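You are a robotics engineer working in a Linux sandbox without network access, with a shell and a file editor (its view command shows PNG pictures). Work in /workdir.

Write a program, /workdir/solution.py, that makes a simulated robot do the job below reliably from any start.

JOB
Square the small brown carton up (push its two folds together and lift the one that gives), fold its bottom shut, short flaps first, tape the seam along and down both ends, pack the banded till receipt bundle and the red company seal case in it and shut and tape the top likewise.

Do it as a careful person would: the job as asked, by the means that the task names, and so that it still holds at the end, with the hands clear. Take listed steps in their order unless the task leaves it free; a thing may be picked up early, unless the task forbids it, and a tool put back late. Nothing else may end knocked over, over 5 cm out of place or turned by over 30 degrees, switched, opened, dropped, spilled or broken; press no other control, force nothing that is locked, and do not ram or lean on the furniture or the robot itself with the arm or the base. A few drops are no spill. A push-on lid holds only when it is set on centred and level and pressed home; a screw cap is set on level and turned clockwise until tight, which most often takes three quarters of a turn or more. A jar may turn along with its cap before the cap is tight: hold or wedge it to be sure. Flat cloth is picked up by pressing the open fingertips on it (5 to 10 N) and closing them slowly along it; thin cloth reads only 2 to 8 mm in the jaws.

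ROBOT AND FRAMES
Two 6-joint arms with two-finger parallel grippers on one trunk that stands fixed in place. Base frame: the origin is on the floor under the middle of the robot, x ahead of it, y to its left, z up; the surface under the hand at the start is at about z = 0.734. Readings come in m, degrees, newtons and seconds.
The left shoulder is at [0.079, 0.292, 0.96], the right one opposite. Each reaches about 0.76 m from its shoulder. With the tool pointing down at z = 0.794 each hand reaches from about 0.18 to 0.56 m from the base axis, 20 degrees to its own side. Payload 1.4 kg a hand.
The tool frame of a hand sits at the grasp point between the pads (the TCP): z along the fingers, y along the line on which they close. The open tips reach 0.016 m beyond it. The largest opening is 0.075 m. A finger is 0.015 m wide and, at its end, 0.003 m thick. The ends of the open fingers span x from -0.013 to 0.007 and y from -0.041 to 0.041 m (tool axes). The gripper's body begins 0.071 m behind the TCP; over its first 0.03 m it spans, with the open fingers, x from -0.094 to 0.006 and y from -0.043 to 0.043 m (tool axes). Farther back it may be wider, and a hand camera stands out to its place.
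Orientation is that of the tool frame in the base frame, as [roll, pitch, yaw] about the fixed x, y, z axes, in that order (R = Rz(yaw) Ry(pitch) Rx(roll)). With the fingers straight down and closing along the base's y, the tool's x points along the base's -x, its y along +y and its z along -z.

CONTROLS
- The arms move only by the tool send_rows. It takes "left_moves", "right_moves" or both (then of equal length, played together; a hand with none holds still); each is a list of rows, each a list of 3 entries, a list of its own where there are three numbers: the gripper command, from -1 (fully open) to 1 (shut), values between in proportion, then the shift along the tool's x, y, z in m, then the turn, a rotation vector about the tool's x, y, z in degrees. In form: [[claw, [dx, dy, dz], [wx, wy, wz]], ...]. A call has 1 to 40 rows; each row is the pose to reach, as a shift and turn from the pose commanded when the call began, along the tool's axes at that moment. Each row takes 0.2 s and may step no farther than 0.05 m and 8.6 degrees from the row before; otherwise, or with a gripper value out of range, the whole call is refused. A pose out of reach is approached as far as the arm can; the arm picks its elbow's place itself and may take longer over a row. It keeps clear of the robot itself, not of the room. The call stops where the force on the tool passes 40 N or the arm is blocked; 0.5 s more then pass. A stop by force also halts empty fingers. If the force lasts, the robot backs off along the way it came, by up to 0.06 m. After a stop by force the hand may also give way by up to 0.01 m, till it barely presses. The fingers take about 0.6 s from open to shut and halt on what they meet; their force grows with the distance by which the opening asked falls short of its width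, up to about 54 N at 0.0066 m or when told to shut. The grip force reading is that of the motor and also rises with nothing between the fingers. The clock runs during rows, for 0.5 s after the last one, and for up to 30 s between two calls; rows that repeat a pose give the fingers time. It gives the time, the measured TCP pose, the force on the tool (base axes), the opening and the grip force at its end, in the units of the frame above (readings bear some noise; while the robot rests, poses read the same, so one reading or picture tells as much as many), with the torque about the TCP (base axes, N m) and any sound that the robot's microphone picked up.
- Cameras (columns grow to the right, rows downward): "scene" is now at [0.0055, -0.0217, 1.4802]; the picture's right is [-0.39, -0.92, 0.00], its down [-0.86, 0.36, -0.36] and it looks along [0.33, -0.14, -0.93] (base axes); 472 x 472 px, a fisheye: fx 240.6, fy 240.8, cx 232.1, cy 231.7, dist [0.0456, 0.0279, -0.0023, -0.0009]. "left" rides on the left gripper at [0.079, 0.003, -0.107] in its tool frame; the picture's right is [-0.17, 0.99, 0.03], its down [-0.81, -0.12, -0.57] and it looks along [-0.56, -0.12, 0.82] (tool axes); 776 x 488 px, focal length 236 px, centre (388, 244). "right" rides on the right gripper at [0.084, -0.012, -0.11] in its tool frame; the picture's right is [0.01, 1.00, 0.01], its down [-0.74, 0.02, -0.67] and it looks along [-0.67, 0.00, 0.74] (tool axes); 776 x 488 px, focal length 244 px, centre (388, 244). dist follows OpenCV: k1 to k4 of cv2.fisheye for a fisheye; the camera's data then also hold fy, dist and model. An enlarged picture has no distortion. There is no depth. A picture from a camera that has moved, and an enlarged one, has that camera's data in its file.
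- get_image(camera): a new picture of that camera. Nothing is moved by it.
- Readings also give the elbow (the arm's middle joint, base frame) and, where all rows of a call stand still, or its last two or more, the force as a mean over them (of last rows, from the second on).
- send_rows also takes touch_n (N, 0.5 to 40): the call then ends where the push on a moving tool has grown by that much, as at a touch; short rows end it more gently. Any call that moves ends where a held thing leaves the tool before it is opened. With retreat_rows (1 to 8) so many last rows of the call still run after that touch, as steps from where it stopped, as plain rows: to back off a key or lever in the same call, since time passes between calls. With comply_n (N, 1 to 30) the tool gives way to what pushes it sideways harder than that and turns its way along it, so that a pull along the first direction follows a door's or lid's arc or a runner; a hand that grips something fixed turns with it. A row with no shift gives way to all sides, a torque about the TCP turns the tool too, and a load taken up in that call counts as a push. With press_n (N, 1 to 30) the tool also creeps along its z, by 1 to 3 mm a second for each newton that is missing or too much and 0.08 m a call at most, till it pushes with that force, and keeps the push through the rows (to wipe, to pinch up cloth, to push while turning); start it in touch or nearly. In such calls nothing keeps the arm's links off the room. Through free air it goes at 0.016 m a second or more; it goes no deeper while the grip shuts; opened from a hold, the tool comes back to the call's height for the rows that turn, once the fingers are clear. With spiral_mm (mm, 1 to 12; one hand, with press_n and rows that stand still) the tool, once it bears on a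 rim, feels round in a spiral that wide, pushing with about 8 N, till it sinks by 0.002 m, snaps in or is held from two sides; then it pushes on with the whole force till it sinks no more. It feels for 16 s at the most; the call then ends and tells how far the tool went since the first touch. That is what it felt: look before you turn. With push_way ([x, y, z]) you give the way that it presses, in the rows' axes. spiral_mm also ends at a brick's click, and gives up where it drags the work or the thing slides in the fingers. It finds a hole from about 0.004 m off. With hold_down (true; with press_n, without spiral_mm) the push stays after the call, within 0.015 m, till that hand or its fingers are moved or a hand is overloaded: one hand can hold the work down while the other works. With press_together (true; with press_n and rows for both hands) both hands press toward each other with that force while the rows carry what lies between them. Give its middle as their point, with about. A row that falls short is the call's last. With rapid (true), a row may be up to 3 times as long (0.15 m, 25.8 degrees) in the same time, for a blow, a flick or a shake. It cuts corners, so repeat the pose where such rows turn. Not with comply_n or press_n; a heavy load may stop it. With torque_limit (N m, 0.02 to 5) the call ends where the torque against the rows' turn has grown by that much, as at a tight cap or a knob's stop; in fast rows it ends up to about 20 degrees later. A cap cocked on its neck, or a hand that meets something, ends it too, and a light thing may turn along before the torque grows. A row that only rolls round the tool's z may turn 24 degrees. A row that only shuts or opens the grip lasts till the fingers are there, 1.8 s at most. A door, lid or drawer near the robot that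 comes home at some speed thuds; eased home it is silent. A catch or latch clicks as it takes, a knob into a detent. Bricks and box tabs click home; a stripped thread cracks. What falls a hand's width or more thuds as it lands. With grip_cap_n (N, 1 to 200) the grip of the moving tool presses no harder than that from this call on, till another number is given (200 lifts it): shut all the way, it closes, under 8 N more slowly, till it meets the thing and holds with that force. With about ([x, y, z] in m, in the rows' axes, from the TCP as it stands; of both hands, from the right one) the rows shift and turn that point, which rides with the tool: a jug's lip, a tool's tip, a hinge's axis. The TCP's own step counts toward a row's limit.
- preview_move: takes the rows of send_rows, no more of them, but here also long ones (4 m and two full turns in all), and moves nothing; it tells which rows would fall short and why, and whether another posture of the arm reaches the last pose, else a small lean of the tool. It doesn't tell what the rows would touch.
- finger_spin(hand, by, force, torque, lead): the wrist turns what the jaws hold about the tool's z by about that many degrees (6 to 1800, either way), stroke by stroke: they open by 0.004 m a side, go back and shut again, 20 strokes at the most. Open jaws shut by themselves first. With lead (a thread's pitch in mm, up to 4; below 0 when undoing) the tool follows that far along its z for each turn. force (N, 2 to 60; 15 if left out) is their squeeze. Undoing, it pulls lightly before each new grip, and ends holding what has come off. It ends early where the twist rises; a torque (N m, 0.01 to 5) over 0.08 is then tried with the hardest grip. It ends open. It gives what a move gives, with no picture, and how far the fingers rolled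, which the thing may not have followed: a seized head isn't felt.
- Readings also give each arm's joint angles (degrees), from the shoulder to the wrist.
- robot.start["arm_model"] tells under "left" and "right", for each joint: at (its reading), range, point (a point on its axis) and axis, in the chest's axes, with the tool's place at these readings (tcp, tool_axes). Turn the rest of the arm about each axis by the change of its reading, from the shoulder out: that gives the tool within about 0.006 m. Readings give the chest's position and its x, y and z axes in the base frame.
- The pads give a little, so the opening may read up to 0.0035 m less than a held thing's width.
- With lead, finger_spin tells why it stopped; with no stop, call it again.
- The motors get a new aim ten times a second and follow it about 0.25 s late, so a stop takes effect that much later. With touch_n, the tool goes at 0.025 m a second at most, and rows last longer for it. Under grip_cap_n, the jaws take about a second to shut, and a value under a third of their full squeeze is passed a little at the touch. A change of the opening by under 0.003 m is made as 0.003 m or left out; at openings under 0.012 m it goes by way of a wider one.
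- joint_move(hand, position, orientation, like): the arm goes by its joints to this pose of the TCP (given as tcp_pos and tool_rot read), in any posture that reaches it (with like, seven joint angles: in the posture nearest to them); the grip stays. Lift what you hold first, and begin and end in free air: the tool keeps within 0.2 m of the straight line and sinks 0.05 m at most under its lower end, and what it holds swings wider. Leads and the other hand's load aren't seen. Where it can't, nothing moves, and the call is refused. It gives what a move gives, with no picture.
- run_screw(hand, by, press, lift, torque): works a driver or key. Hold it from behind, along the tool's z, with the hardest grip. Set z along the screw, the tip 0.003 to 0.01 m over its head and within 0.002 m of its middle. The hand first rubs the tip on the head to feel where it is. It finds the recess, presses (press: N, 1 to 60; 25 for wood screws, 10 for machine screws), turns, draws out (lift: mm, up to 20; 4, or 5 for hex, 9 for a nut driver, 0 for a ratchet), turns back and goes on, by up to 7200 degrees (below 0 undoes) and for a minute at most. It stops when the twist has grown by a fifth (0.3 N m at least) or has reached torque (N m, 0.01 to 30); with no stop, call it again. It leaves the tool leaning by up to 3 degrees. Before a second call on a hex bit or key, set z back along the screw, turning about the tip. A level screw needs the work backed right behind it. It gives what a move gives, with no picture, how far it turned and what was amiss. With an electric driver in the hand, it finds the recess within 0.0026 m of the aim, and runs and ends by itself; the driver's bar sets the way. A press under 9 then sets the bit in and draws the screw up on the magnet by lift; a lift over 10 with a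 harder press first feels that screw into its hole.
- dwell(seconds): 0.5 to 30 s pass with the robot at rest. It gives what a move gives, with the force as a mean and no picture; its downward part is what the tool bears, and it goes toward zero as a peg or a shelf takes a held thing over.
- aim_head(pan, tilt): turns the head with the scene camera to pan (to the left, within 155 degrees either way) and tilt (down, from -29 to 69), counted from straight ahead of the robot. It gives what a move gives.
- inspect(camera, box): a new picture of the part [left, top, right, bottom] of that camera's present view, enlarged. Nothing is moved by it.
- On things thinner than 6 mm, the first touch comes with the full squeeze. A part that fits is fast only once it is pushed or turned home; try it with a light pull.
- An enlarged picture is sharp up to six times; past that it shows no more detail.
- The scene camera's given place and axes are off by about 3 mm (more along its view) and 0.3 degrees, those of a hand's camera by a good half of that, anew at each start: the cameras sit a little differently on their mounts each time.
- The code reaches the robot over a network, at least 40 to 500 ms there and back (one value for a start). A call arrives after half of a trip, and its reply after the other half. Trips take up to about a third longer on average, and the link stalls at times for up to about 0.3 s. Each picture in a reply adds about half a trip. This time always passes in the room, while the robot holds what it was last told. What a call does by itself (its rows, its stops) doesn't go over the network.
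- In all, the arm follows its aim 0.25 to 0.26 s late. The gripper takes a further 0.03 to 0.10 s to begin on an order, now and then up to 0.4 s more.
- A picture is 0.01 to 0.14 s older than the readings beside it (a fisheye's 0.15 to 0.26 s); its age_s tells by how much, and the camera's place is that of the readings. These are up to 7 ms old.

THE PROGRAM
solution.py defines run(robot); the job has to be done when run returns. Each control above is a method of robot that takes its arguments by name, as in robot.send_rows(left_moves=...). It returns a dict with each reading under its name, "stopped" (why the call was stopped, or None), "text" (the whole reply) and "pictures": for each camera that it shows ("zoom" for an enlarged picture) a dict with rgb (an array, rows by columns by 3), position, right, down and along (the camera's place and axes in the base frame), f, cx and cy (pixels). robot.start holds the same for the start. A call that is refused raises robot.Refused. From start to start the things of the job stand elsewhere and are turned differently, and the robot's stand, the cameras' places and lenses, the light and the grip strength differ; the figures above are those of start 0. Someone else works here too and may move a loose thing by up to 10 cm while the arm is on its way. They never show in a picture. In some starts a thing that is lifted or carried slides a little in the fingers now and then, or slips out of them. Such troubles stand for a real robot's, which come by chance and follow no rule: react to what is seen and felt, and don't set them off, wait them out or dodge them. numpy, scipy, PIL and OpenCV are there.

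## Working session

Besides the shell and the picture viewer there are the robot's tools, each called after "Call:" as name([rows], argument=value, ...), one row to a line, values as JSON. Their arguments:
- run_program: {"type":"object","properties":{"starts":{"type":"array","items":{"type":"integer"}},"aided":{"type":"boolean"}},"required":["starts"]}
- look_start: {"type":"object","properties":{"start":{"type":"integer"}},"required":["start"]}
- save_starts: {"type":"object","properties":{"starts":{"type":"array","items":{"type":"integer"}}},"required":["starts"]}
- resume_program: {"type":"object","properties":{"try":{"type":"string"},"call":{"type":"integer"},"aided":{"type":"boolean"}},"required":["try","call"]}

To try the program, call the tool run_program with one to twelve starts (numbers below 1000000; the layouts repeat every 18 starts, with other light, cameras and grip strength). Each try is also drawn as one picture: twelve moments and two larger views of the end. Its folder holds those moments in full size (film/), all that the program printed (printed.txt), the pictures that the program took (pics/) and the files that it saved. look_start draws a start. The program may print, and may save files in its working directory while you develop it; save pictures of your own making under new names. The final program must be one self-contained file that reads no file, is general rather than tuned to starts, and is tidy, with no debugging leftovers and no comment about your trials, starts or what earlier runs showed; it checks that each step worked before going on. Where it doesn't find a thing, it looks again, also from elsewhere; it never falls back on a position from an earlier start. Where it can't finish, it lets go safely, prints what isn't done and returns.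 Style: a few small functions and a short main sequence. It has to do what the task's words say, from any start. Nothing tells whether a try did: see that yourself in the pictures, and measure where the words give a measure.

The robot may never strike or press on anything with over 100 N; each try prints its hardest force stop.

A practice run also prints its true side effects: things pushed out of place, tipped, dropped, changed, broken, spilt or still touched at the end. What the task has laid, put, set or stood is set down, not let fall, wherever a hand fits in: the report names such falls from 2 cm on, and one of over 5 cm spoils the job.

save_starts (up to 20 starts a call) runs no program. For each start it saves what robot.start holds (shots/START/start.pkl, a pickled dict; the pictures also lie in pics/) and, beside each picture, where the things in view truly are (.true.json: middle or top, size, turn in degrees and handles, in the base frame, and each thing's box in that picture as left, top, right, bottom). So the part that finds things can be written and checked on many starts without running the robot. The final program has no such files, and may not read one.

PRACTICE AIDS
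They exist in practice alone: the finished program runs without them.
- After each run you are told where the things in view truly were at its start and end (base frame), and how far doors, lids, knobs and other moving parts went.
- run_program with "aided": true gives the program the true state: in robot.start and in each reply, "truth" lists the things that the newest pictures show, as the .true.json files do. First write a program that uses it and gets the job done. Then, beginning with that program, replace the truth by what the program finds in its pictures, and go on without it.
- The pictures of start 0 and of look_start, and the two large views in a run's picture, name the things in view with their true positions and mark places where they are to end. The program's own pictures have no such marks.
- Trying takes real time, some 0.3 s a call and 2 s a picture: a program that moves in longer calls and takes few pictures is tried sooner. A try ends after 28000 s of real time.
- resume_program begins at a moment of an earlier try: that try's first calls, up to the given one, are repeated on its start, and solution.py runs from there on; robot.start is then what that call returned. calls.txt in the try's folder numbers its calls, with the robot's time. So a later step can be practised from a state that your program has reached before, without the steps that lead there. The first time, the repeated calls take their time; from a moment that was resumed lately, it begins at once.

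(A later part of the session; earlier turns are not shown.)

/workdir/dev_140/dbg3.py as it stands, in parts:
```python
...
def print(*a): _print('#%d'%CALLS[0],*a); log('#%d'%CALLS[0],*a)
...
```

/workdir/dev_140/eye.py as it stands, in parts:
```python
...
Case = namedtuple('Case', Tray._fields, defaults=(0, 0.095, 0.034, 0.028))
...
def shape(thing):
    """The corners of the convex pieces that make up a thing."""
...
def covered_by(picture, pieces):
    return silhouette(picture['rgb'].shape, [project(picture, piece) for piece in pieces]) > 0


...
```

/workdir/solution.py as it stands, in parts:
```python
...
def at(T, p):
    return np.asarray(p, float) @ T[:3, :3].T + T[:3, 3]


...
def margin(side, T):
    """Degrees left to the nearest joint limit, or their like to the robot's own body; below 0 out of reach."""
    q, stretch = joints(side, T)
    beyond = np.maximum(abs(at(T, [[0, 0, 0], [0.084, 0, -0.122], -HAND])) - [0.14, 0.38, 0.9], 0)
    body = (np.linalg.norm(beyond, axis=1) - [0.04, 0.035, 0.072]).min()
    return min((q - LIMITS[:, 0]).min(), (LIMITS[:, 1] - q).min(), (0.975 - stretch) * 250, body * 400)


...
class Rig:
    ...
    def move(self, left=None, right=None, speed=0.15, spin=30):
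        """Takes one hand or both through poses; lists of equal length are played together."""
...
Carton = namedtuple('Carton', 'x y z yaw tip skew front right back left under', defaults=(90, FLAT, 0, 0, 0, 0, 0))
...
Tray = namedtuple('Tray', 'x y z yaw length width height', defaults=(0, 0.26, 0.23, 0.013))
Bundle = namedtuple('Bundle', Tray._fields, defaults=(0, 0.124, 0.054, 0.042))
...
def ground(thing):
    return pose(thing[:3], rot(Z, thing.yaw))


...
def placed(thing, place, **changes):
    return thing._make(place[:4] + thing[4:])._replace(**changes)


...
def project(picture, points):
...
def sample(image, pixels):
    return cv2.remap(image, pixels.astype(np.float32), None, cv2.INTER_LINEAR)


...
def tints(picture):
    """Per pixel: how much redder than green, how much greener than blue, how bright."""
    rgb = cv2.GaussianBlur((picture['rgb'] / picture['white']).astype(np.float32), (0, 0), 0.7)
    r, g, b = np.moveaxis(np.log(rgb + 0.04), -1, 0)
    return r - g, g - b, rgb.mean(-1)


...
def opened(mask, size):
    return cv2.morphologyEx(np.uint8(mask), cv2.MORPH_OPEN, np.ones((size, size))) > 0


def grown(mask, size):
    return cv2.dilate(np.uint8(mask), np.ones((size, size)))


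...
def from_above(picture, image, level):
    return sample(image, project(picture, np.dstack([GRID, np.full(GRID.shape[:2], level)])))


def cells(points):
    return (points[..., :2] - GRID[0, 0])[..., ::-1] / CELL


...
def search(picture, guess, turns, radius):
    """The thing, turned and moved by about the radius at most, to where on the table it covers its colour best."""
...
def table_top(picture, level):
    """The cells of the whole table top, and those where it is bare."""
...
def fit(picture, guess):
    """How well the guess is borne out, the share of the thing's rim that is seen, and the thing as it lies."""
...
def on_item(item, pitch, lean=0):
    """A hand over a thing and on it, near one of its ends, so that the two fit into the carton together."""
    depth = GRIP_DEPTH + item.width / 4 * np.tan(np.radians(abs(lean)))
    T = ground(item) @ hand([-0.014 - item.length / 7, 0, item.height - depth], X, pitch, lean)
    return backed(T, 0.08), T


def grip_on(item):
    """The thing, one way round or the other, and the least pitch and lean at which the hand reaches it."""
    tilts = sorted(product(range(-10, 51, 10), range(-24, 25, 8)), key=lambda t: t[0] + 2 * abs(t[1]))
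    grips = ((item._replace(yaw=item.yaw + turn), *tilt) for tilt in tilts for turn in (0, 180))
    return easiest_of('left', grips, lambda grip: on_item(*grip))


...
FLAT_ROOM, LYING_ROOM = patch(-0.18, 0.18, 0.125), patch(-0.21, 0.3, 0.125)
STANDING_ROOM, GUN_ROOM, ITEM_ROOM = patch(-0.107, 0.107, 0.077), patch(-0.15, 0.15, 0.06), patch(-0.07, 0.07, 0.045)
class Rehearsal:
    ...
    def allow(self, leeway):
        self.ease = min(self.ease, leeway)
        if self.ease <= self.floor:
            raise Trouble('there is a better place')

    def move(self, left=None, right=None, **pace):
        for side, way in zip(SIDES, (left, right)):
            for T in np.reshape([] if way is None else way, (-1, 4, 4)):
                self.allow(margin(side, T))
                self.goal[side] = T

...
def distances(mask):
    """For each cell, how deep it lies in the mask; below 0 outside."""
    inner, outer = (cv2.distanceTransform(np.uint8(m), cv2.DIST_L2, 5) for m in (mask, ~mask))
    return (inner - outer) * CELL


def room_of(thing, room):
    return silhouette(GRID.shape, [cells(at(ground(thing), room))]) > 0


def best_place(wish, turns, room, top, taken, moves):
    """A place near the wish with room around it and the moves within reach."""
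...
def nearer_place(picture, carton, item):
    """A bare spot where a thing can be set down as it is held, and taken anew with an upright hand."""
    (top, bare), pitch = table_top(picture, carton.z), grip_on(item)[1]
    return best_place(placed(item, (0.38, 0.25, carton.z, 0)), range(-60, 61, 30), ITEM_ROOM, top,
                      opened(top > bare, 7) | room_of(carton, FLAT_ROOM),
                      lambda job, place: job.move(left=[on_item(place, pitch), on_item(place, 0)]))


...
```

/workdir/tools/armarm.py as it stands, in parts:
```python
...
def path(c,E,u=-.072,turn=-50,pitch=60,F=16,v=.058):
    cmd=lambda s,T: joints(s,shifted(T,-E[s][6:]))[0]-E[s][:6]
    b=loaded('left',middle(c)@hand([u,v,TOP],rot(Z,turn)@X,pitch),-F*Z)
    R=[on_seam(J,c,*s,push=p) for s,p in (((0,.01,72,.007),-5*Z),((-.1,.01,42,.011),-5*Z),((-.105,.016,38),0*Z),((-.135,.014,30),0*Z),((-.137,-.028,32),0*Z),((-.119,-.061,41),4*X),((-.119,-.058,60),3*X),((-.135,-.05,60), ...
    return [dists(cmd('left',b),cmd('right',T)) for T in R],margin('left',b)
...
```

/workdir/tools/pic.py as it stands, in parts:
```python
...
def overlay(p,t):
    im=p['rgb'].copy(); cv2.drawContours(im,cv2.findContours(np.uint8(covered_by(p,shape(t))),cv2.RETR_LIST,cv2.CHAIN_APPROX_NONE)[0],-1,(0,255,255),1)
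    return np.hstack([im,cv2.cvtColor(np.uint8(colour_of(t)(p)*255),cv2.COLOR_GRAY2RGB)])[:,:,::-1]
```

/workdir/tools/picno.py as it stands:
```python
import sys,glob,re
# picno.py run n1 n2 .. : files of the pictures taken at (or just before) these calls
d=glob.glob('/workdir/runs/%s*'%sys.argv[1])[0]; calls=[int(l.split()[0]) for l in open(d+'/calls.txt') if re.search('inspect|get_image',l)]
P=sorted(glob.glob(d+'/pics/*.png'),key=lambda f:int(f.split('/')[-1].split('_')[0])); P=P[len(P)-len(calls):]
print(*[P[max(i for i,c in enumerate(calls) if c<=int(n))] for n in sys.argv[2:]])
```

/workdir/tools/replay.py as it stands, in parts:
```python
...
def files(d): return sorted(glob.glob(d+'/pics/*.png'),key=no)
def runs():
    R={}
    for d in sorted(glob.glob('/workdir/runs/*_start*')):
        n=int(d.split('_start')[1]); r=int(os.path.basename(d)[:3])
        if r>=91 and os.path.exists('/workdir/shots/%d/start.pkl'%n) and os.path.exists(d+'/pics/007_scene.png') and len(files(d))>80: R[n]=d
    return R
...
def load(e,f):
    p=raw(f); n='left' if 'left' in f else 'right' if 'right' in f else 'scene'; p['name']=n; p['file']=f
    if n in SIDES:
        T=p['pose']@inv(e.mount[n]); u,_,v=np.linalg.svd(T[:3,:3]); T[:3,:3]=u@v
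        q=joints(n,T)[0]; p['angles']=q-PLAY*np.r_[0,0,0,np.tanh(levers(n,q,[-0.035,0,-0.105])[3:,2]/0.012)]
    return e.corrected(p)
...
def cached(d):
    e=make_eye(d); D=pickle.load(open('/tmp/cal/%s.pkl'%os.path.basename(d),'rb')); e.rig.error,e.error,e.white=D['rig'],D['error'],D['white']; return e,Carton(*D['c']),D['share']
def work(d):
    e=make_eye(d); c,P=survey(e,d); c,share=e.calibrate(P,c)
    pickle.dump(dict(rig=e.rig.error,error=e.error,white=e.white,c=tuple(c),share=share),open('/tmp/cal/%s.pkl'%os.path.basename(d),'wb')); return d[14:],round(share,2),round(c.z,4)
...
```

```bash
cd /workdir && grep -n "^def nearer_place" -A26 solution.py; grep -n "^def pick_up" -A22 solution.py; grep -n "^def grip_on" -B12 -A14 solution.py; sed -n 1,60p tools/replay.py
```

```text
1269:def nearer_place(picture, carton, item):
1270-    """A bare spot where a thing can be set down as it is held, and taken anew with an upright hand."""
1271-    (top, bare), pitch = table_top(picture, carton.z), grip_on(item)[1]
1272-    return best_place(placed(item, (0.38, 0.25, carton.z, 0)), range(-60, 61, 30), ITEM_ROOM, top,
1273-                      opened(top > bare, 7) | room_of(carton, FLAT_ROOM),
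1274-                      lambda job, place: job.move(left=[on_item(place, pitch), on_item(place, 0)]))
1275-
1276-
1277-# ---------------------------------------------------------------- the job
1278-
1279-class Job(Rig):
1280-    """The arms, the cameras and what is known of the things."""
1281-
1282-    def __init__(self, robot):
1283-        super().__init__(robot)
1284-        self.eye, self.gun_weight = Eye(self), GUN_WEIGHT
1285-        self.gun_grip = self.first_seen_grip = WORK_GRIP
1286-        self.carton = self.standing = self.lying = self.gun = self.gun_home = self.gun_stand = None
1287-
1288-    def approach(self, thing, left=None, right=None):
1289-        """Goes near a thing and makes sure that it is still there; where the arms hide it, they make way once."""
1290-        back = dict(self.goal)
1291-        self.swing(left, right)
1292-        if not self.eye.still_there(thing):
1293-            self.swing(**back)
1294-            if not self.eye.still_there(thing):
1295-                raise Trouble(f'the {name_of(thing)} has been moved')
1068:def pick_up(job, item):
1069-    item, *tilt = grip_on(item)
1070-    job.jaws['left'] = min(WIDE, item.width + 0.03)
1071-    job.approach(item, left=on_item(item, *tilt)[0])
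1072-    hover, pick = on_item(placed(item, job.seen_from('left', item)), *tilt)
1073-    job.move(left=[hover, pick], speed=0.06)
1074-    job.take(left=item.width)
1075-    return hover, pick
1076-
1077-
1078-def bring_near(job, item, place):
1079-    over, down = on_item(placed(item, place), grip_on(item)[1])
1080-    job.move(left=[pick_up(job, item)[0], over], speed=0.1)
1081-    job.check_hold(left=item.width)
1082-    job.move(left=down, speed=0.06)
1083-    job.grip(left=WIDE)
1084-    job.move(left=over)
1085-
1086-
1087-def pack(job, item, carton, floor):
1088-    """Sets a thing into the carton, across its middle, with the hand's camera above the flaps."""
1089-    def inside(lean, up):
1090-        edge = pose([-item.width / 2, up / 20, floor + up], rot(Y, -lean))
1049-        pressing = job.where('left')
1050-        job.move(left=[pressing, backed(pressing, 0.02), bent('left', beside, [0, -10, 0, 0, 0, 0])], speed=0.08)
1051-        job.swing(right=aside)
1052-
1053-
1054-def on_item(item, pitch, lean=0):
1055-    """A hand over a thing and on it, near one of its ends, so that the two fit into the carton together."""
1056-    depth = GRIP_DEPTH + item.width / 4 * np.tan(np.radians(abs(lean)))
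1057-    T = ground(item) @ hand([-0.014 - item.length / 7, 0, item.height - depth], X, pitch, lean)
1058-    return backed(T, 0.08), T
1059-
1060-
1061:def grip_on(item):
1062-    """The thing, one way round or the other, and the least pitch and lean at which the hand reaches it."""
1063-    tilts = sorted(product(range(-10, 51, 10), range(-24, 25, 8)), key=lambda t: t[0] + 2 * abs(t[1]))
1064-    grips = ((item._replace(yaw=item.yaw + turn), *tilt) for tilt in tilts for turn in (0, 180))
1065-    return easiest_of('left', grips, lambda grip: on_item(*grip))
1066-
1067-
1068-def pick_up(job, item):
1069-    item, *tilt = grip_on(item)
1070-    job.jaws['left'] = min(WIDE, item.width + 0.03)
1071-    job.approach(item, left=on_item(item, *tilt)[0])
1072-    hover, pick = on_item(placed(item, job.seen_from('left', item)), *tilt)
1073-    job.move(left=[hover, pick], speed=0.06)
1074-    job.take(left=item.width)
1075-    return hover, pick
"""Offline replay of the calibration of a finished run (needs shots/<start>/start.pkl)."""
from pic import *
import os,pickle
def no(f): return int(os.path.basename(f).split('_')[0])
def files(d): return sorted(glob.glob(d+'/pics/*.png'),key=no)
def runs():
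    R={}
    for d in sorted(glob.glob('/workdir/runs/*_start*')):
        n=int(d.split('_start')[1]); r=int(os.path.basename(d)[:3])
        if r>=91 and os.path.exists('/workdir/shots/%d/start.pkl'%n) and os.path.exists(d+'/pics/007_scene.png') and len(files(d))>80: R[n]=d
    return R
def make_eye(d):
    S=pickle.load(open('/workdir/shots/%s/start.pkl'%d.split('_start')[1],'rb'))
    rig=Rig.__new__(Rig); rig.last=S; rig.error={s:np.zeros(9) for s in SIDES}
    e=Eye.__new__(Eye); e.rig=rig
    e.wide={n:raw(d+'/pics/%s_%s.png'%(k,n)) for k,n in (('007','scene'),('008','left'),('009','right'))}
    e.mount={s:inv(rig.reading(s))@camera_pose(S['pictures'][s]) for s in SIDES}
    e.white={n:white_of(p) for n,p in e.wide.items()}; e.error={n:np.zeros(6) for n in e.wide}; e.red=0
    return e
def load(e,f):
    p=raw(f); n='left' if 'left' in f else 'right' if 'right' in f else 'scene'; p['name']=n; p['file']=f
    if n in SIDES:
        T=p['pose']@inv(e.mount[n]); u,_,v=np.linalg.svd(T[:3,:3]); T[:3,:3]=u@v
        q=joints(n,T)[0]; p['angles']=q-PLAY*np.r_[0,0,0,np.tanh(levers(n,q,[-0.035,0,-0.105])[3:,2]/0.012)]
    return e.corrected(p)
def survey(e,d):
    F=files(d)[6:]; k=[i for i,f in enumerate(F) if 'scene' in f]
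    hands=lambda a,b:[f for f in F[a:b] if 'left' in f or 'right' in f]
    a,b=[(a,b) for a,b in zip(k,k[1:]) if len(hands(a,b))>8 and b-a<28][-1]
    Zs=[f for f in F[a:b] if 'zoom' in f]
    c=fit(load(e,Zs[0]),search(load(e,F[a]),Carton(0.4,-0.1,TABLE,-90),range(-85,90,5),1))[2]
    return c,[load(e,f) for f in [Zs[-2]]+hands(a,b)]
def far_ends(e,d,z):
    """(zoom picture, right picture, carton) of each far end check"""
    P=files(d); out=[]
    for i,f in enumerate(P):
        if i>30 and 'right' in f and 'zoom' in P[i-1] and no(f)-no(P[i-1])<=4:
            p=load(e,f); M=e.rig.where('right',p['angles'])@inv(hand([0.18,-0.07,0.09],unit(Y-X),20,-15))
            if M[2,2]<.99: continue
            under=90 if M[2,3]-z<.09 else 0
            c=Carton(M[0,3],M[1,3],z,np.degrees(np.arctan2(M[1,0],M[0,0])),0,90,90,90,90,90,under); q=load(e,P[i-1])
            out.append((q,p,fit(q,c)[2]))
    return out
def cached(d):
    e=make_eye(d); D=pickle.load(open('/tmp/cal/%s.pkl'%os.path.basename(d),'rb')); e.rig.error,e.error,e.white=D['rig'],D['error'],D['white']; return e,Carton(*D['c']),D['share']
def work(d):
    e=make_eye(d); c,P=survey(e,d); c,share=e.calibrate(P,c)
    pickle.dump(dict(rig=e.rig.error,error=e.error,white=e.white,c=tuple(c),share=share),open('/tmp/cal/%s.pkl'%os.path.basename(d),'wb')); return d[14:],round(share,2),round(c.z,4)
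if __name__=='__main__':
    os.makedirs('/tmp/cal',exist_ok=True); from multiprocessing import Pool; cv2.setNumThreads(1)
    with Pool(2) as pool: print(*[' '.join(map(str,r)) for r in pool.map(work,list(runs().values()),1)],sep='; ')
```

```bash
cd /workdir && P=runs/141_start237/pics; python3 - <<'E'
import cv2,numpy as np
A='runs/141_start237/pics/'
a=cv2.resize(cv2.imread(A+'331_scene.png')[170:330,80:300],(550,400),interpolation=cv2.INTER_CUBIC)
b=cv2.resize(cv2.imread(A+'344_scene.png')[170:330,80:300],(550,400),interpolation=cv2.INTER_CUBIC)
c=cv2.resize(cv2.imread(A+'345_zoom.png'),(400,400),interpolation=cv2.INTER_AREA)
cv2.imwrite('/tmp/m.png',np.hstack([a,b,c]))
E
```

```text
(no output)
```

View /tmp/m.png

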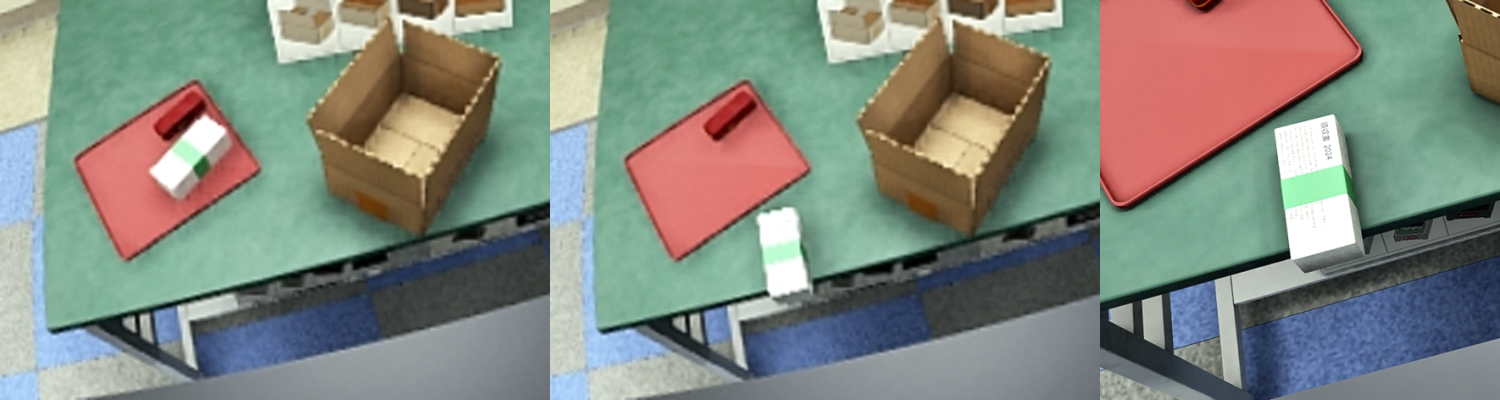

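```bash
cd /workdir && grep -n "ITEM_ROOM" solution.py | head -3; grep -n "^def best_place" -A28 solution.py; grep -n "^def table_top" -A22 solution.py; grep -n "^def room_of" -A10 solution.py; grep -n "^class Rehearsal\|^class Dry\|^class " solution.py; cat tools/pic.py | head -30
```

```text
1148:STANDING_ROOM, GUN_ROOM, ITEM_ROOM = patch(-0.107, 0.107, 0.077), patch(-0.15, 0.15, 0.06), patch(-0.07, 0.07, 0.045)
1272:    return best_place(placed(item, (0.38, 0.25, carton.z, 0)), range(-60, 61, 30), ITEM_ROOM, top,
1211:def best_place(wish, turns, room, top, taken, moves):
1212-    """A place near the wish with room around it and the moves within reach."""
1213-    clear, inside, best = distances(~taken), distances(top > 0), (-30, wish)
1214-    steps = np.arange(-0.24, 0.25, 0.01)
1215-    for cost, dx, dy, turn in sorted((np.linalg.norm(np.multiply(d, [25, 25, 0.1])), *d) for d in product(steps, steps, turns)):
1216-        place = wish._replace(x=wish.x + dx, y=wish.y + dy, yaw=wish.yaw + turn)
1217-        whole, core = cells(at(ground(place), [[room], [room * 0.45]]))
1218-        space = min(400 * sample(clear, whole).min(), 300 * sample(inside, core).min(), 6)
1219-        with suppress(Trouble):
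1220-            rehearsal = Rehearsal(best[0] + cost + 0.5)
1221-            rehearsal.allow(space)
1222-            moves(rehearsal, place)
1223-            best = rehearsal.ease - cost, place
1224-    return best[1]
1225-
1226-
1227-def past_shoulder(carton):
1228-    """How far the seam points past the left shoulder. The gun's handle needs that room beside the left arm."""
1229-    return at(inv(ground(carton)), BASE['left'])[1]
1230-
1231-
1232-def work_standing(job, place):
1233-    job.allow(150 * (past_shoulder(place) - 0.035))
1234-    for carton in (place._replace(under=90), place):
1235-        tape(job, carton)
1236-        fold(job, carton, (LEFT, RIGHT), 165)
1237-        fold(job, carton, (BACK, FRONT), 90)
1238-        for flap in range(4):
1239-            draw(job, carton, place, flap, CREASING)
503:def table_top(picture, level):
504-    """The cells of the whole table top, and those where it is bare."""
505-    bare, red = opened(from_above(picture, green(picture), level) > 0.5, 3), from_above(picture, tints(picture)[0], level)
506-    parts = cv2.connectedComponents(np.uint8(opened(bare & (red * bare.sum() < red[bare].sum() / 2), 9)))[1]
507-    sizes = np.bincount(parts[parts > 0], minlength=1)
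508-    large = np.argwhere(sizes[parts] > sizes.max() / 5)
509-    if not len(large):
510-        raise Trouble('the table is not in view')
511-    return silhouette(bare.shape, [large[:, ::-1]]), bare
512-
513-
514-def outline(picture, pieces):
515-    """Points on the rim of the shape as it is seen: weights of its corners, and outward normals."""
516-    pixels = [project(picture, piece) for piece in pieces]
517-    mask, corners, first = silhouette(picture['rgb'].shape, pixels), np.vstack(pixels), 0
518-    pick, weights, normals = np.eye(len(corners)), [], []
519-    for piece in pixels:
520-        hull = first + cv2.convexHull(piece.astype(np.float32), returnPoints=False)[:, 0]
521-        first += len(piece)
522-        for a, b in zip(hull, np.roll(hull, -1)):
523-            edge = corners[b] - corners[a]
524-            count = min(int(np.hypot(*edge) / 6 + 0.3), 100)
525-            weights += [pick[a] + (pick[b] - pick[a]) * (k + 0.5) / count for k in range(count)]
1207:def room_of(thing, room):
1208-    return silhouette(GRID.shape, [cells(at(ground(thing), room))]) > 0
1209-
1210-
1211-def best_place(wish, turns, room, top, taken, moves):
1212-    """A place near the wish with room around it and the moves within reach."""
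1213-    clear, inside, best = distances(~taken), distances(top > 0), (-30, wish)
1214-    steps = np.arange(-0.24, 0.25, 0.01)
1215-    for cost, dx, dy, turn in sorted((np.linalg.norm(np.multiply(d, [25, 25, 0.1])), *d) for d in product(steps, steps, turns)):
1216-        place = wish._replace(x=wish.x + dx, y=wish.y + dy, yaw=wish.yaw + turn)
1217-        whole, core = cells(at(ground(place), [[room], [room * 0.45]]))
15:class Trouble(Exception):
177:class Rig:
607:class Eye:
1151:class Rehearsal:
1279:class Job(Rig):
import sys,json,glob,subprocess; sys.path[:0]=['/workdir','/workdir/tools']
import builtins
from solution import *
import solution
print=builtins.print; solution.note=lambda *a:None
np.set_printoptions(precision=3,suppress=True,linewidth=200)
def raw(f):
    p=json.load(open(f[:-4]+'.json')); p['rgb']=cv2.imread(f)[:,:,::-1].copy(); p['pose']=camera_pose(p); p['red']=0; return p
def whites(run):
    """white of the scene camera as balance() would set it, and the flat carton"""
    F=sorted(glob.glob('/workdir/runs/%s/pics/*.png'%run)); S=[f for f in F if 'scene' in f]; z=[f for f in F if 'zoom' in f][0]
    o=raw([f for f in S if f<z][-1]); o['white']=w=white_of(o); p=dict(raw(z),white=w)
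    c=fit(p,search(o,Carton(0.4,-0.1,TABLE,-90),range(-85,90,5),1))[2]
    return np.median(p['rgb'][covered_by(p,shape(c))],0)/[0.88,0.76,0.53],c
def pics(run,*calls):
    w,c=whites(run)
    return [dict(raw(f),white=w) for f in subprocess.check_output(['python3','/workdir/tools/picno.py',run,*map(str,calls)]).decode().split()]
def overlay(p,t):
    im=p['rgb'].copy(); cv2.drawContours(im,cv2.findContours(np.uint8(covered_by(p,shape(t))),cv2.RETR_LIST,cv2.CHAIN_APPROX_NONE)[0],-1,(0,255,255),1)
    return np.hstack([im,cv2.cvtColor(np.uint8(colour_of(t)(p)*255),cv2.COLOR_GRAY2RGB)])[:,:,::-1]
```

Call:
save_starts(starts=[237])

```text
shots/237: start.pkl, pics/000_scene.true.json, pics/000_right.true.json, pics/000_left.true.json
```

```bash
cd /workdir && sed -n 1151,1206p solution.py; cat > /tmp/np.py <<'E'
import sys; sys.path[:0]=['/workdir/tools']
from replay import *
d='/workdir/runs/141_start237'
os.makedirs('/tmp/cal',exist_ok=True)
if not os.path.exists('/tmp/cal/141_start237.pkl'): print(work(d))
e,c,_=cached(d)
P=lambda n:load(e,d+'/pics/%s.png'%n)
p=P('331_scene')
tray=search(p,Tray(.5,.2,c.z),range(0,180,8),.25)
red=tints(P('326_zoom'))[0]; e.red=np.median(red[red>.35]); p=P('331_scene')
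b=fit(P('329_zoom'),search(p,Bundle(tray.x,tray.y,c.z+.004),range(0,180,8),.3))[2]
ca=fit(P('323_zoom'),search(p,Carton(.44,-.15,c.z,-45,0,90),range(-20,21,5),.1))[2]
print(tray,b,ca,grip_on(b)[1:],sep='\n')
pl=nearer_place(p,ca,b); print('plan',pl)
top,bare=table_top(p,c.z); ins=distances(top>0)
print('inside',sample(ins,cells(np.array([[[pl.x,pl.y,0]]]))))
q=P('344_scene'); b2=fit(P('345_zoom'),search(q,Bundle(.4,.1,c.z),range(0,180,8),.3))[2]; print('lay',b2,sample(ins,cells(np.array([[[b2.x,b2.y,0]]]))))
cv2.imwrite('/tmp/m.png',cv2.resize(overlay(q,pl)[170:330,80:300],(550,400)))
E
python3 /tmp/np.py
```

```text
class Rehearsal:
    """Stands in for the robot and notes how near their limits the moves would take the arms."""

    gun_weight, gun_grip = GUN_WEIGHT, WORK_GRIP

    def __init__(self, floor):
        self.floor, self.ease, self.jaws, self.goal = floor, np.inf, {}, {}

    def allow(self, leeway):
        self.ease = min(self.ease, leeway)
        if self.ease <= self.floor:
            raise Trouble('there is a better place')

    def move(self, left=None, right=None, **pace):
        for side, way in zip(SIDES, (left, right)):
            for T in np.reshape([] if way is None else way, (-1, 4, 4)):
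                self.allow(margin(side, T))
                self.goal[side] = T

    def approach(self, thing, left=None, right=None):
        self.move(left, right)

    def where(self, side):
        return self.goal[side]

    def lag(self, side, T):
        return np.zeros(6)

    def opening(self, side):
        return 0

    def roller(self, carton):
        return np.zeros(3)

    def seen_from(self, side, thing):
        return thing

    swing = move

    def __getattr__(self, name):
        return lambda *args, **kwargs: None


def within_reach(moves, *args):
    with suppress(Trouble):
        moves(Rehearsal(-3), *args)
        return True
    return False


def distances(mask):
    """For each cell, how deep it lies in the mask; below 0 outside."""
    inner, outer = (cv2.distanceTransform(np.uint8(m), cv2.DIST_L2, 5) for m in (mask, ~mask))
    return (inner - outer) * CELL


('141_start237', np.float64(0.87), np.float64(0.7173))
Tray(x=np.float64(0.5429600514808125), y=np.float64(0.23729681998480442), z=np.float64(0.7172587026123668), yaw=112, length=0.26, width=0.23, height=0.013)
Bundle(x=np.float64(0.5295955115294207), y=np.float64(0.17968837331078003), z=np.float64(0.7212587026123668), yaw=np.float64(129.99122562823555), length=np.float64(0.12379528885295779), width=np.float64(0.05198263230021113), height=np.float64(0.0413614567656758))
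Carton(x=np.float64(0.24823531796554119), y=np.float64(-0.08565552567768876), z=np.float64(0.7172587026123668), yaw=np.float64(-4.799558051278919), tip=np.float64(0.0), skew=np.float64(57.02784024206567), front=np.float64(-3.3240314415890433), right=np.float64(-0.0012056471122194046), back=np.float64(-5.7627104928616655), left=np.float64(0.0), under=np.float64(0.0))
(10, 0)
plan Bundle(x=np.float64(0.3600000000000002), y=np.float64(0.13000000000000012), z=np.float64(0.7172587026123668), yaw=0, length=np.float64(0.12379528885295779), width=np.float64(0.05198263230021113), height=np.float64(0.0413614567656758))
inside [[0.056]]
lay Bundle(x=np.float64(0.348173930231458), y=np.float64(0.13243057899776958), z=np.float64(0.7172587026123668), yaw=np.float64(1.1046399923794863), length=np.float64(0.13335862238070798), width=np.float64(0.053083190165997704), height=np.float64(0.042442349726148285)) [[0.044]]
```

```bash
cd /workdir && cat runs/140_start233/printed.txt; ls runs/140_start233/pics | grep png | awk -F_ '$1>=300' | tr '\n' ' '; S=$(ls runs/140_start233/pics/*scene.png | awk -F/ '{split($NF,a,"_"); if (a[1]>=300) print}' | head -8); python3 - $S <<'E'
import cv2,numpy as np,sys
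o=[]
for f in sys.argv[1:]:
    im=cv2.resize(cv2.imread(f)[150:340,60:300],(360,285),interpolation=cv2.INTER_CUBIC); cv2.putText(im,f.split('/')[-1][:3],(3,15),0,.5,(0,255,255),1); o.append(im)
while len(o)<8:o.append(o[0]*0)
cv2.imwrite('/tmp/m.png',np.vstack([np.hstack(o[:4]),np.hstack(o[4:])]))
E
```

```text
bring_near: the left hand does not hold what it should
pack: stopped in row 8 (left hand): the held thing left the tool; the commanded pose is now the measured one
Given up: the case is not to be seen as it should be. Not done: pack the goods, fold the top shut, tape the top.
303_zoom.png 304_zoom.png 306_zoom.png 315_zoom.png 317_scene.png 318_zoom.png 320_scene.png 321_zoom.png 323_scene.png 325_zoom.png 327_zoom.png 330_left.png 340_scene.png 341_zoom.png 342_zoom.png 344_zoom.png 346_left.png 351_zoom.png 359_zoom.png 360_zoom.png 362_scene.png 363_zoom.png 365_scene.png 367_zoom.png 369_zoom.png 372_left.png 385_scene.png 386_zoom.png 387_zoom.png 389_zoom.png 391_zoom.png 394_left.png 409_zoom.png 410_zoom.png 412_scene.png 413_zoom.png 415_scene.png 416_zoom.png 419_left.png 421_zoom.png 424_right.png 426_zoom.png 435_zoom.png 437_zoom.png 449_zoom.png 
```

View /tmp/m.png

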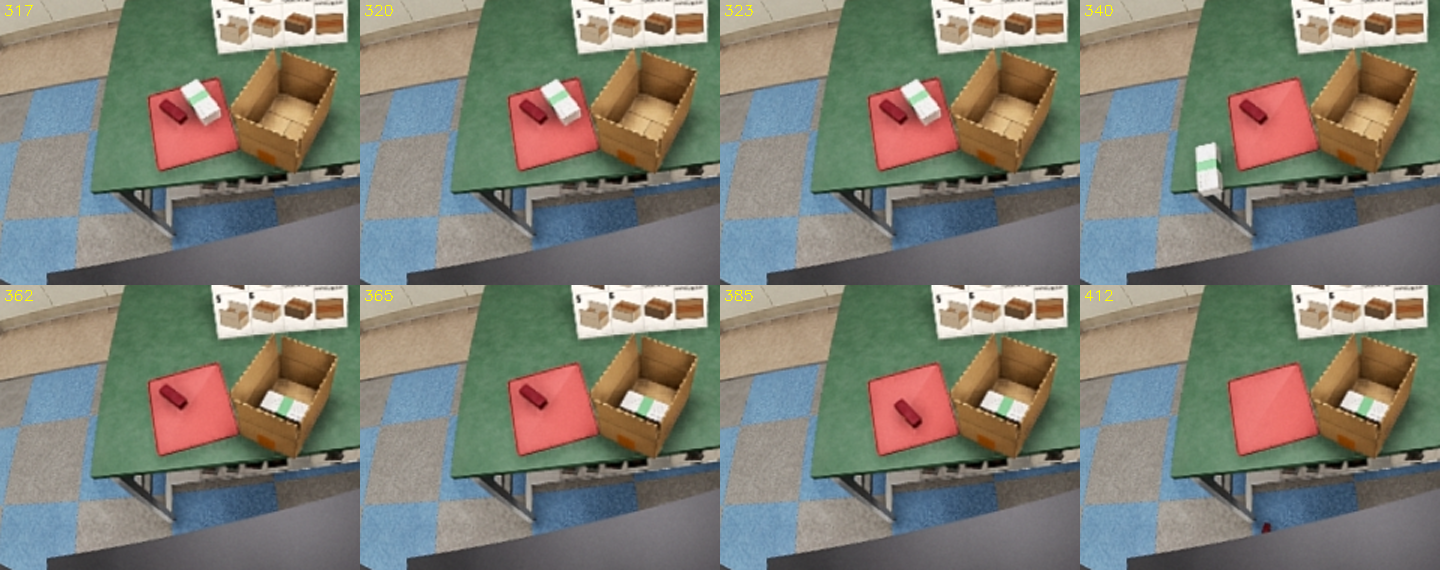

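```bash
cd /workdir; cp solution.py dev_140/solution_140.py 2>/dev/null; grep -n "^def easiest" -A14 solution.py | head -40; grep -n "^Carton\|^FLAT_ROOM\|^CELL\|^GRID" -A1 solution.py; grep -n "^def from_above" -A8 solution.py;  grep -n "^def covered_by" -A5 solution.py; grep -n "^def opened" -A4 solution.py; grep -n "^def green" -A8 solution.py; grep -n "def see_item" -A14 solution.py; grep -n "^def tries" -A6 solution.py; ls /tmp/cal | tr '\n' ' '; ls shots | tr '\n' ' '
```

```text
163:def easiest_of(side, choices, way):
164-    """The first choice whose way lies well within reach, else the best."""
165-    tried = []
166-    for choice in choices:
167-        tried.append((ease(side, way(choice)), choice))
168-        if tried[-1][0] > 10:
169-            break
170-    return max(tried, key=lambda t: t[0])[1]
171-
172-
173:def easiest(side, ways):
174-    return easiest_of(side, ways, list)
175-
176-
177-class Rig:
178-    """Both arms. Poses are true ones: the joints' errors and their friction are made up for."""
179-
180-    def __init__(self, robot):
181-        self.robot, self.last = robot, robot.dwell(seconds=0.5)
182-        self.error = {s: np.zeros(9) for s in SIDES}
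183-        self.lead = {s: np.zeros(6) for s in SIDES}
184-        self.jaws = {s: WIDE for s in SIDES}
185-        self.sent, self.goal, self.in_step = {}, {}, {}
186-        for side in SIDES:
187-            self.restart(side)
304:Carton = namedtuple('Carton', 'x y z yaw tip skew front right back left under', defaults=(90, FLAT, 0, 0, 0, 0, 0))
305-Gun = namedtuple('Gun', 'x y z yaw flip', defaults=[FACE_UP])
--
383:CELL = 0.004
384:GRID = np.stack(np.meshgrid(np.arange(0.0, 0.95, CELL), np.arange(-0.95, 0.65, CELL), indexing='ij'), -1)
385-
--
1147:FLAT_ROOM, LYING_ROOM = patch(-0.18, 0.18, 0.125), patch(-0.21, 0.3, 0.125)
1148-STANDING_ROOM, GUN_ROOM, ITEM_ROOM = patch(-0.107, 0.107, 0.077), patch(-0.15, 0.15, 0.06), patch(-0.07, 0.07, 0.045)
470:def from_above(picture, image, level):
471-    return sample(image, project(picture, np.dstack([GRID, np.full(GRID.shape[:2], level)])))
472-
473-
474-def cells(points):
475-    return (points[..., :2] - GRID[0, 0])[..., ::-1] / CELL
476-
477-
478-def shadows(picture, thing):
466:def covered_by(picture, pieces):
467-    return silhouette(picture['rgb'].shape, [project(picture, piece) for piece in pieces]) > 0
468-
469-
470-def from_above(picture, image, level):
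471-    return sample(image, project(picture, np.dstack([GRID, np.full(GRID.shape[:2], level)])))
458:def opened(mask, size):
459-    return cv2.morphologyEx(np.uint8(mask), cv2.MORPH_OPEN, np.ones((size, size))) > 0
460-
461-
462-def grown(mask, size):
428:def green(picture):
429-    red, yellow, _ = tints(picture)
430-    return all_of(-red - 0.08, yellow + 0.05)
431-
432-
433-def fiery(picture):
434-    red, yellow, _ = tints(picture)
435-    return all_of(np.maximum(red - 0.33, (yellow - 0.75) / 3))
436-
1348:    def see_item(self, item):
1349-        return self.eye.find([search(self.eye.picture(), type(item)(*item[:3]), range(0, 180, 8), 0.15)], range(0, 180, 8))
1350-
1351-
1352-def tries(count):
1353-    yield from range(count)
1354-    raise Trouble(f'{count} tries have failed')
1355-
1356-
1357-def calibrate(job):
1358-    """Finds the flat carton and sets the arms and cameras right by pictures of it."""
1359-    job.park()
1360-    for _ in tries(3):
1361-        guess = search(job.eye.picture(), Carton(0.4, -0.1, TABLE, -90), range(-85, 90, 5), 1)
1362-        carton = job.eye.find([guess._replace(z=TABLE + rise) for rise in (-0.02, -0.01, 0, 0.01)], range(-45, 46, 5))
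1352:def tries(count):
1353-    yield from range(count)
1354-    raise Trouble(f'{count} tries have failed')
1355-
1356-
1357-def calibrate(job):
1358-    """Finds the flat carton and sets the arms and cameras right by pictures of it."""
091_start1.pkl 091_start17.pkl 091_start2.pkl 091_start6.pkl 094_start10.pkl 094_start13.pkl 094_start14.pkl 094_start15.pkl 094_start3.pkl 094_start5.pkl 094_start9.pkl 095_start16.pkl 100_start109.pkl 100_start112.pkl 100_start119.pkl 102_start126.pkl 102_start127.pkl 102_start128.pkl 103_start114.pkl 103_start138.pkl 103_start143.pkl 103_start147.pkl 103_start149.pkl 103_start151.pkl 104_start200.pkl 104_start203.pkl 104_start205.pkl 109_start201.pkl 109_start202.pkl 109_start204.pkl 111_start206.pkl 111_start207.pkl 111_start208.pkl 111_start209.pkl 111_start210.pkl 111_start211.pkl 112_start212.pkl 112_start213.pkl 112_start214.pkl 112_start215.pkl 112_start216.pkl 112_start217.pkl 114_start219.pkl 114_start220.pkl 114_start221.pkl 114_start222.pkl 114_start223.pkl 121_start224.pkl 141_start237.pkl 0 1 10 1000 1001 1002 1003 1004 1005 1006 1007 1008 1009 1010 1011 1012 1013 1014 1015 1016 1017 1018 1019 1020 1021 1022 1023 1024 1025 1026 1027 1028 1029 1030 1031 1032 1033 1034 1035 1036 1037 1038 1039 1040 1041 1042 1043 1044 1045 1046 1047 1060 1061 1062 1063 1064 1065 1066 1067 1068 1069 1070 1071 1072 1073 1074 1075 1076 1077 1078 1079 109 11 112 114 119 12 126 127 128 13 138 14 143 147 149 15 151 16 17 2 200 201 202 203 204 205 206 207 208 209 210 211 212 213 214 215 216 217 218 219 220 221 222 223 224 225 226 227 237 3 4 5 6 7 8 9 
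```

Call:
save_starts(starts=[224,225,226,227,228,229,230,231,232,233,234,235,236,238,239,240,241,242,243])

```text
shots/224: start.pkl, pics/000_scene.true.json, pics/000_right.true.json, pics/000_left.true.json
shots/225: start.pkl, pics/000_scene.true.json, pics/000_right.true.json, pics/000_left.true.json
shots/226: start.pkl, pics/000_scene.true.json, pics/000_right.true.json, pics/000_left.true.json
shots/227: start.pkl, pics/000_scene.true.json, pics/000_right.true.json, pics/000_left.true.json
shots/228: start.pkl, pics/000_scene.true.json, pics/000_right.true.json, pics/000_left.true.json
shots/229: start.pkl, pics/000_scene.true.json, pics/000_right.true.json, pics/000_left.true.json
shots/230: start.pkl, pics/000_scene.true.json, pics/000_right.true.json, pics/000_left.true.json
shots/231: start.pkl, pics/000_scene.true.json, pics/000_right.true.json, pics/000_left.true.json
shots/232: start.pkl, pics/000_scene.true.json, pics/000_right.true.json, pics/000_left.true.json
shots/233: start.pkl, pics/000_scene.true.json, pics/000_right.true.json, pics/000_left.true.json
shots/234: start.pkl, pics/000_scene.true.json, pics/000_right.true.json, pics/000_left.true.json
shots/235: start.pkl, pics/000_scene.true.json, pics/000_right.true.json, pics/000_left.true.json
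shots/236: start.pkl, pics/000_scene.true.json, pics/000_right.true.json, pics/000_left.true.json
shots/238: start.pkl, pics/000_scene.true.json, pics/000_right.true.json, pics/000_left.true.json
shots/239: start.pkl, pics/000_scene.true.json, pics/000_right.true.json, pics/000_left.true.json
shots/240: start.pkl, pics/000_scene.true.json, pics/000_right.true.json, pics/000_left.true.json
shots/241: start.pkl, pics/000_scene.true.json, pics/000_right.true.json, pics/000_left.true.json
shots/242: start.pkl, pics/000_scene.true.json, pics/000_right.true.json, pics/000_left.true.json
shots/243: start.pkl, pics/000_scene.true.json, pics/000_right.true.json, pics/000_left.true.json
```

```bash
cd /workdir && cat > /tmp/np1.py <<'E'
import sys; sys.path[:0]=['/workdir/tools']
from replay import *
def scene(d):
    try:
        if not os.path.exists('/tmp/cal/%s.pkl'%os.path.basename(d)): work(d)
        e,c,_=cached(d); F=files(d)
        l=[i for i,f in enumerate(F) if 'left' in f and i>30][1]
        S=[i for i,f in enumerate(F[:l]) if 'scene' in f and i>l-12]
        p=load(e,F[S[-1]]); tray=search(p,Tray(.5,.2,c.z),range(0,180,8),.25)
        red=tints(p)[0][covered_by(p,shape(tray))]; e.red=np.median(red[red>.35]); p=load(e,F[S[-1]])
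        Zs=[load(e,f) for f in F[S[0]:l] if 'zoom' in f]
        g=search(p,Bundle(tray.x,tray.y,c.z+.004),range(0,180,8),.3); b=fit(p,g)[2]._replace(length=.125,width=.052,height=.04)
        k=search(p,Case(tray.x,tray.y,c.z+.004),range(0,180,8),.15)
        ca=fit(p,search(p,Carton(.44,-.15,c.z,-45,0,90,0,0,0,0,90),range(-20,21,5),.1))[2]
        return d[14:],p,ca,b,k
    except Exception as x: print(d,repr(x))
if __name__=='__main__':
    from multiprocessing import Pool; cv2.setNumThreads(1)
    R=runs()
    with Pool(2) as pool: S=[s for s in pool.map(scene,[R[n] for n in sorted(R) if n>=206],1) if s]
    pickle.dump(S,open('/tmp/scenes.pkl','wb'))
    print(*['%s b%d k%d'%(s[0][9:],grip_on(s[3])[1],grip_on(s[4])[1]) for s in S],sep='; ')
E
time timeout 570 python3 /tmp/np1.py
```

```text
206 b0 k-10; 207 b-10 k-10; 208 b-10 k-10; 209 b40 k-10; 210 b-10 k-10; 211 b0 k-10; 212 b-10 k-10; 213 b10 k10; 214 b-10 k0; 215 b40 k20; 216 b0 k-10; 217 b0 k10; 218 b-10 k-10; 219 b10 k30; 220 b-10 k-10; 221 b-10 k0; 222 b10 k-10; 223 b0 k0; 224 b0 k-10; 225 b-10 k-10; 226 b-10 k-10; 227 b30 k-10; 228 b-10 k-10; 229 b0 k-10; 230 b-10 k-10; 231 b10 k10; 232 b-10 k0; 233 b30 k20; 234 b0 k-10; 235 b20 k10; 236 b-10 k-10; 237 b10 k30; 238 b-10 k-10; 239 b-10 k0; 240 b-10 k0; 241 b0 k0; 242 b0 k-10; 243 b-10 k-10
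real	1m37.535s
user	3m5.128s
sys	0m5.177s
```

```bash
cd /workdir && grep -n "^def ease" -A4 solution.py | head -6; grep -n "^def grown" -A2 solution.py; cat > /tmp/np2.py <<'E'
import sys; sys.path[:0]=['/workdir/tools']
from replay import *
import time
def old_place(picture, carton, item):
    (top, bare), pitch = table_top(picture, carton.z), grip_on(item)[1]
    return best_place(placed(item, (0.38, 0.25, carton.z, 0)), range(-60, 61, 30), ITEM_ROOM, top,
                      opened(top > bare, 7) | room_of(carton, FLAT_ROOM),
                      lambda job, place: job.move(left=[on_item(place, pitch), on_item(place, 0)]))
def new_place(picture, carton, item):
    def set_down(job, place):
        job.allow(K * sample(from_edge, cells(np.array([[place[:3]]]))).min() - B)
        job.move(left=[on_item(place, pitch), on_item(place, 0)])
    (top, bare), pitch = table_top(picture, carton.z), grip_on(item)[1]
    from_edge = distances(top > 0)
    vacated = grown(from_above(picture, np.float32(covered_by(picture, shape(item))), carton.z) > 0.5, 5)
    return best_place(placed(item, (0.38, 0.25, carton.z, 0)), range(-60, 61, 30), ITEM_ROOM, top,
                      opened(top > (bare | vacated), 7) | room_of(carton, FLAT_ROOM), set_down)
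K,B=100,5
def one(s):
    n,p,ca,b,k=s; top,bare=table_top(p,ca.z); ins=distances(top>0)
    vac=grown(from_above(p,np.float32(covered_by(p,shape(b))),ca.z)>.5,5)
    clear=distances(~(opened(top>(bare|vac),7)|room_of(ca,FLAT_ROOM)))
    im=cv2.resize(p['rgb'][:,:,::-1],None,fx=2,fy=2,interpolation=cv2.INTER_CUBIC); out=n[9:]
    for f,col in ((old_place,(0,0,0)),(new_place,(0,255,255))):
        t=time.time(); pl=f(p,ca,b)
        out+=' | %.2f %.2f %3d edge %3.0f clear %3.0f margin %4.1f next pitch %d %.0fs'%(pl.x,pl.y,pl.yaw,1e3*sample(ins,cells(np.array([[pl[:3]]]))).min(),1e3*sample(clear,cells(at(ground(pl),[ITEM_ROOM]))).min(),min(margin('left',T) for q in (0,grip_on(b)[1]) for T in on_item(pl,q)),grip_on(pl)[1],time.time()-t)
        cv2.polylines(im,[np.int32(2*cv2.convexHull(np.float32(project(p,shape(pl._replace(height=0))[0]))))],True,col,1)
    im=im[280:680,120:560]; im=cv2.resize(im,(286,260),interpolation=cv2.INTER_AREA); cv2.putText(im,n[9:],(3,15),0,.5,(0,255,255),1)
    return out,im
if __name__=='__main__':
    from multiprocessing import Pool; cv2.setNumThreads(1)
    S=[s for s in pickle.load(open('/tmp/scenes.pkl','rb')) if grip_on(s[3])[1]>0]
    with Pool(2) as pool: O=pool.map(one,S,1)
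    print(*[o[0] for o in O],sep='\n'); I=[o[1] for o in O]
    cv2.imwrite('/tmp/m.png',np.vstack([np.hstack(I[:5]),np.hstack(I[5:10])]))
E
python3 /tmp/np2.py
```

```text
159:def ease(side, way):
160-    return min(margin(side, T) for T in way)
161-
162-
163-def easiest_of(side, choices, way):
462:def grown(mask, size):
463-    return cv2.dilate(np.uint8(mask), np.ones((size, size)))
464-
209 | 0.38 0.30 -30 edge  96 clear  17 margin  6.8 next pitch -10 1s | 0.39 0.25 -30 edge 102 clear  11 margin  4.1 next pitch -10 1s
213 | 0.37 0.27   0 edge  54 clear  15 margin 22.6 next pitch -10 1s | 0.42 0.27   0 edge 104 clear  15 margin 35.8 next pitch -10 1s
215 | 0.43 0.26   0 edge  69 clear  21 margin  7.5 next pitch -10 1s | 0.47 0.26   0 edge 109 clear  18 margin 23.5 next pitch -10 1s
219 | 0.35 0.14   0 edge  50 clear  14 margin 14.6 next pitch -10 1s | 0.37 0.14   0 edge  70 clear   4 margin 21.7 next pitch -10 1s
222 | 0.38 0.27   0 edge  68 clear  15 margin 26.6 next pitch -10 1s | 0.42 0.27   0 edge 108 clear  15 margin 35.1 next pitch -10 1s
227 | 0.38 0.21  30 edge  96 clear  14 margin  8.2 next pitch -10 1s | 0.40 0.25   0 edge 120 clear   6 margin  4.8 next pitch -10 1s
231 | 0.38 0.27   0 edge  56 clear  15 margin 26.6 next pitch -10 1s | 0.43 0.27   0 edge 106 clear  15 margin 35.1 next pitch -10 1s
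233 | 0.41 0.26   0 edge  53 clear  21 margin  8.6 next pitch -10 1s | 0.46 0.26   0 edge 103 clear  17 margin 28.6 next pitch -10 1s
235 | 0.40 0.26   0 edge  52 clear  13 margin 17.3 next pitch -10 1s | 0.45 0.28   0 edge 102 clear  17 margin 33.7 next pitch -10 1s
237 | 0.36 0.13   0 edge  56 clear  16 margin 17.7 next pitch -10 1s | 0.37 0.14   0 edge  66 clear   8 margin 21.2 next pitch -10 1s
```

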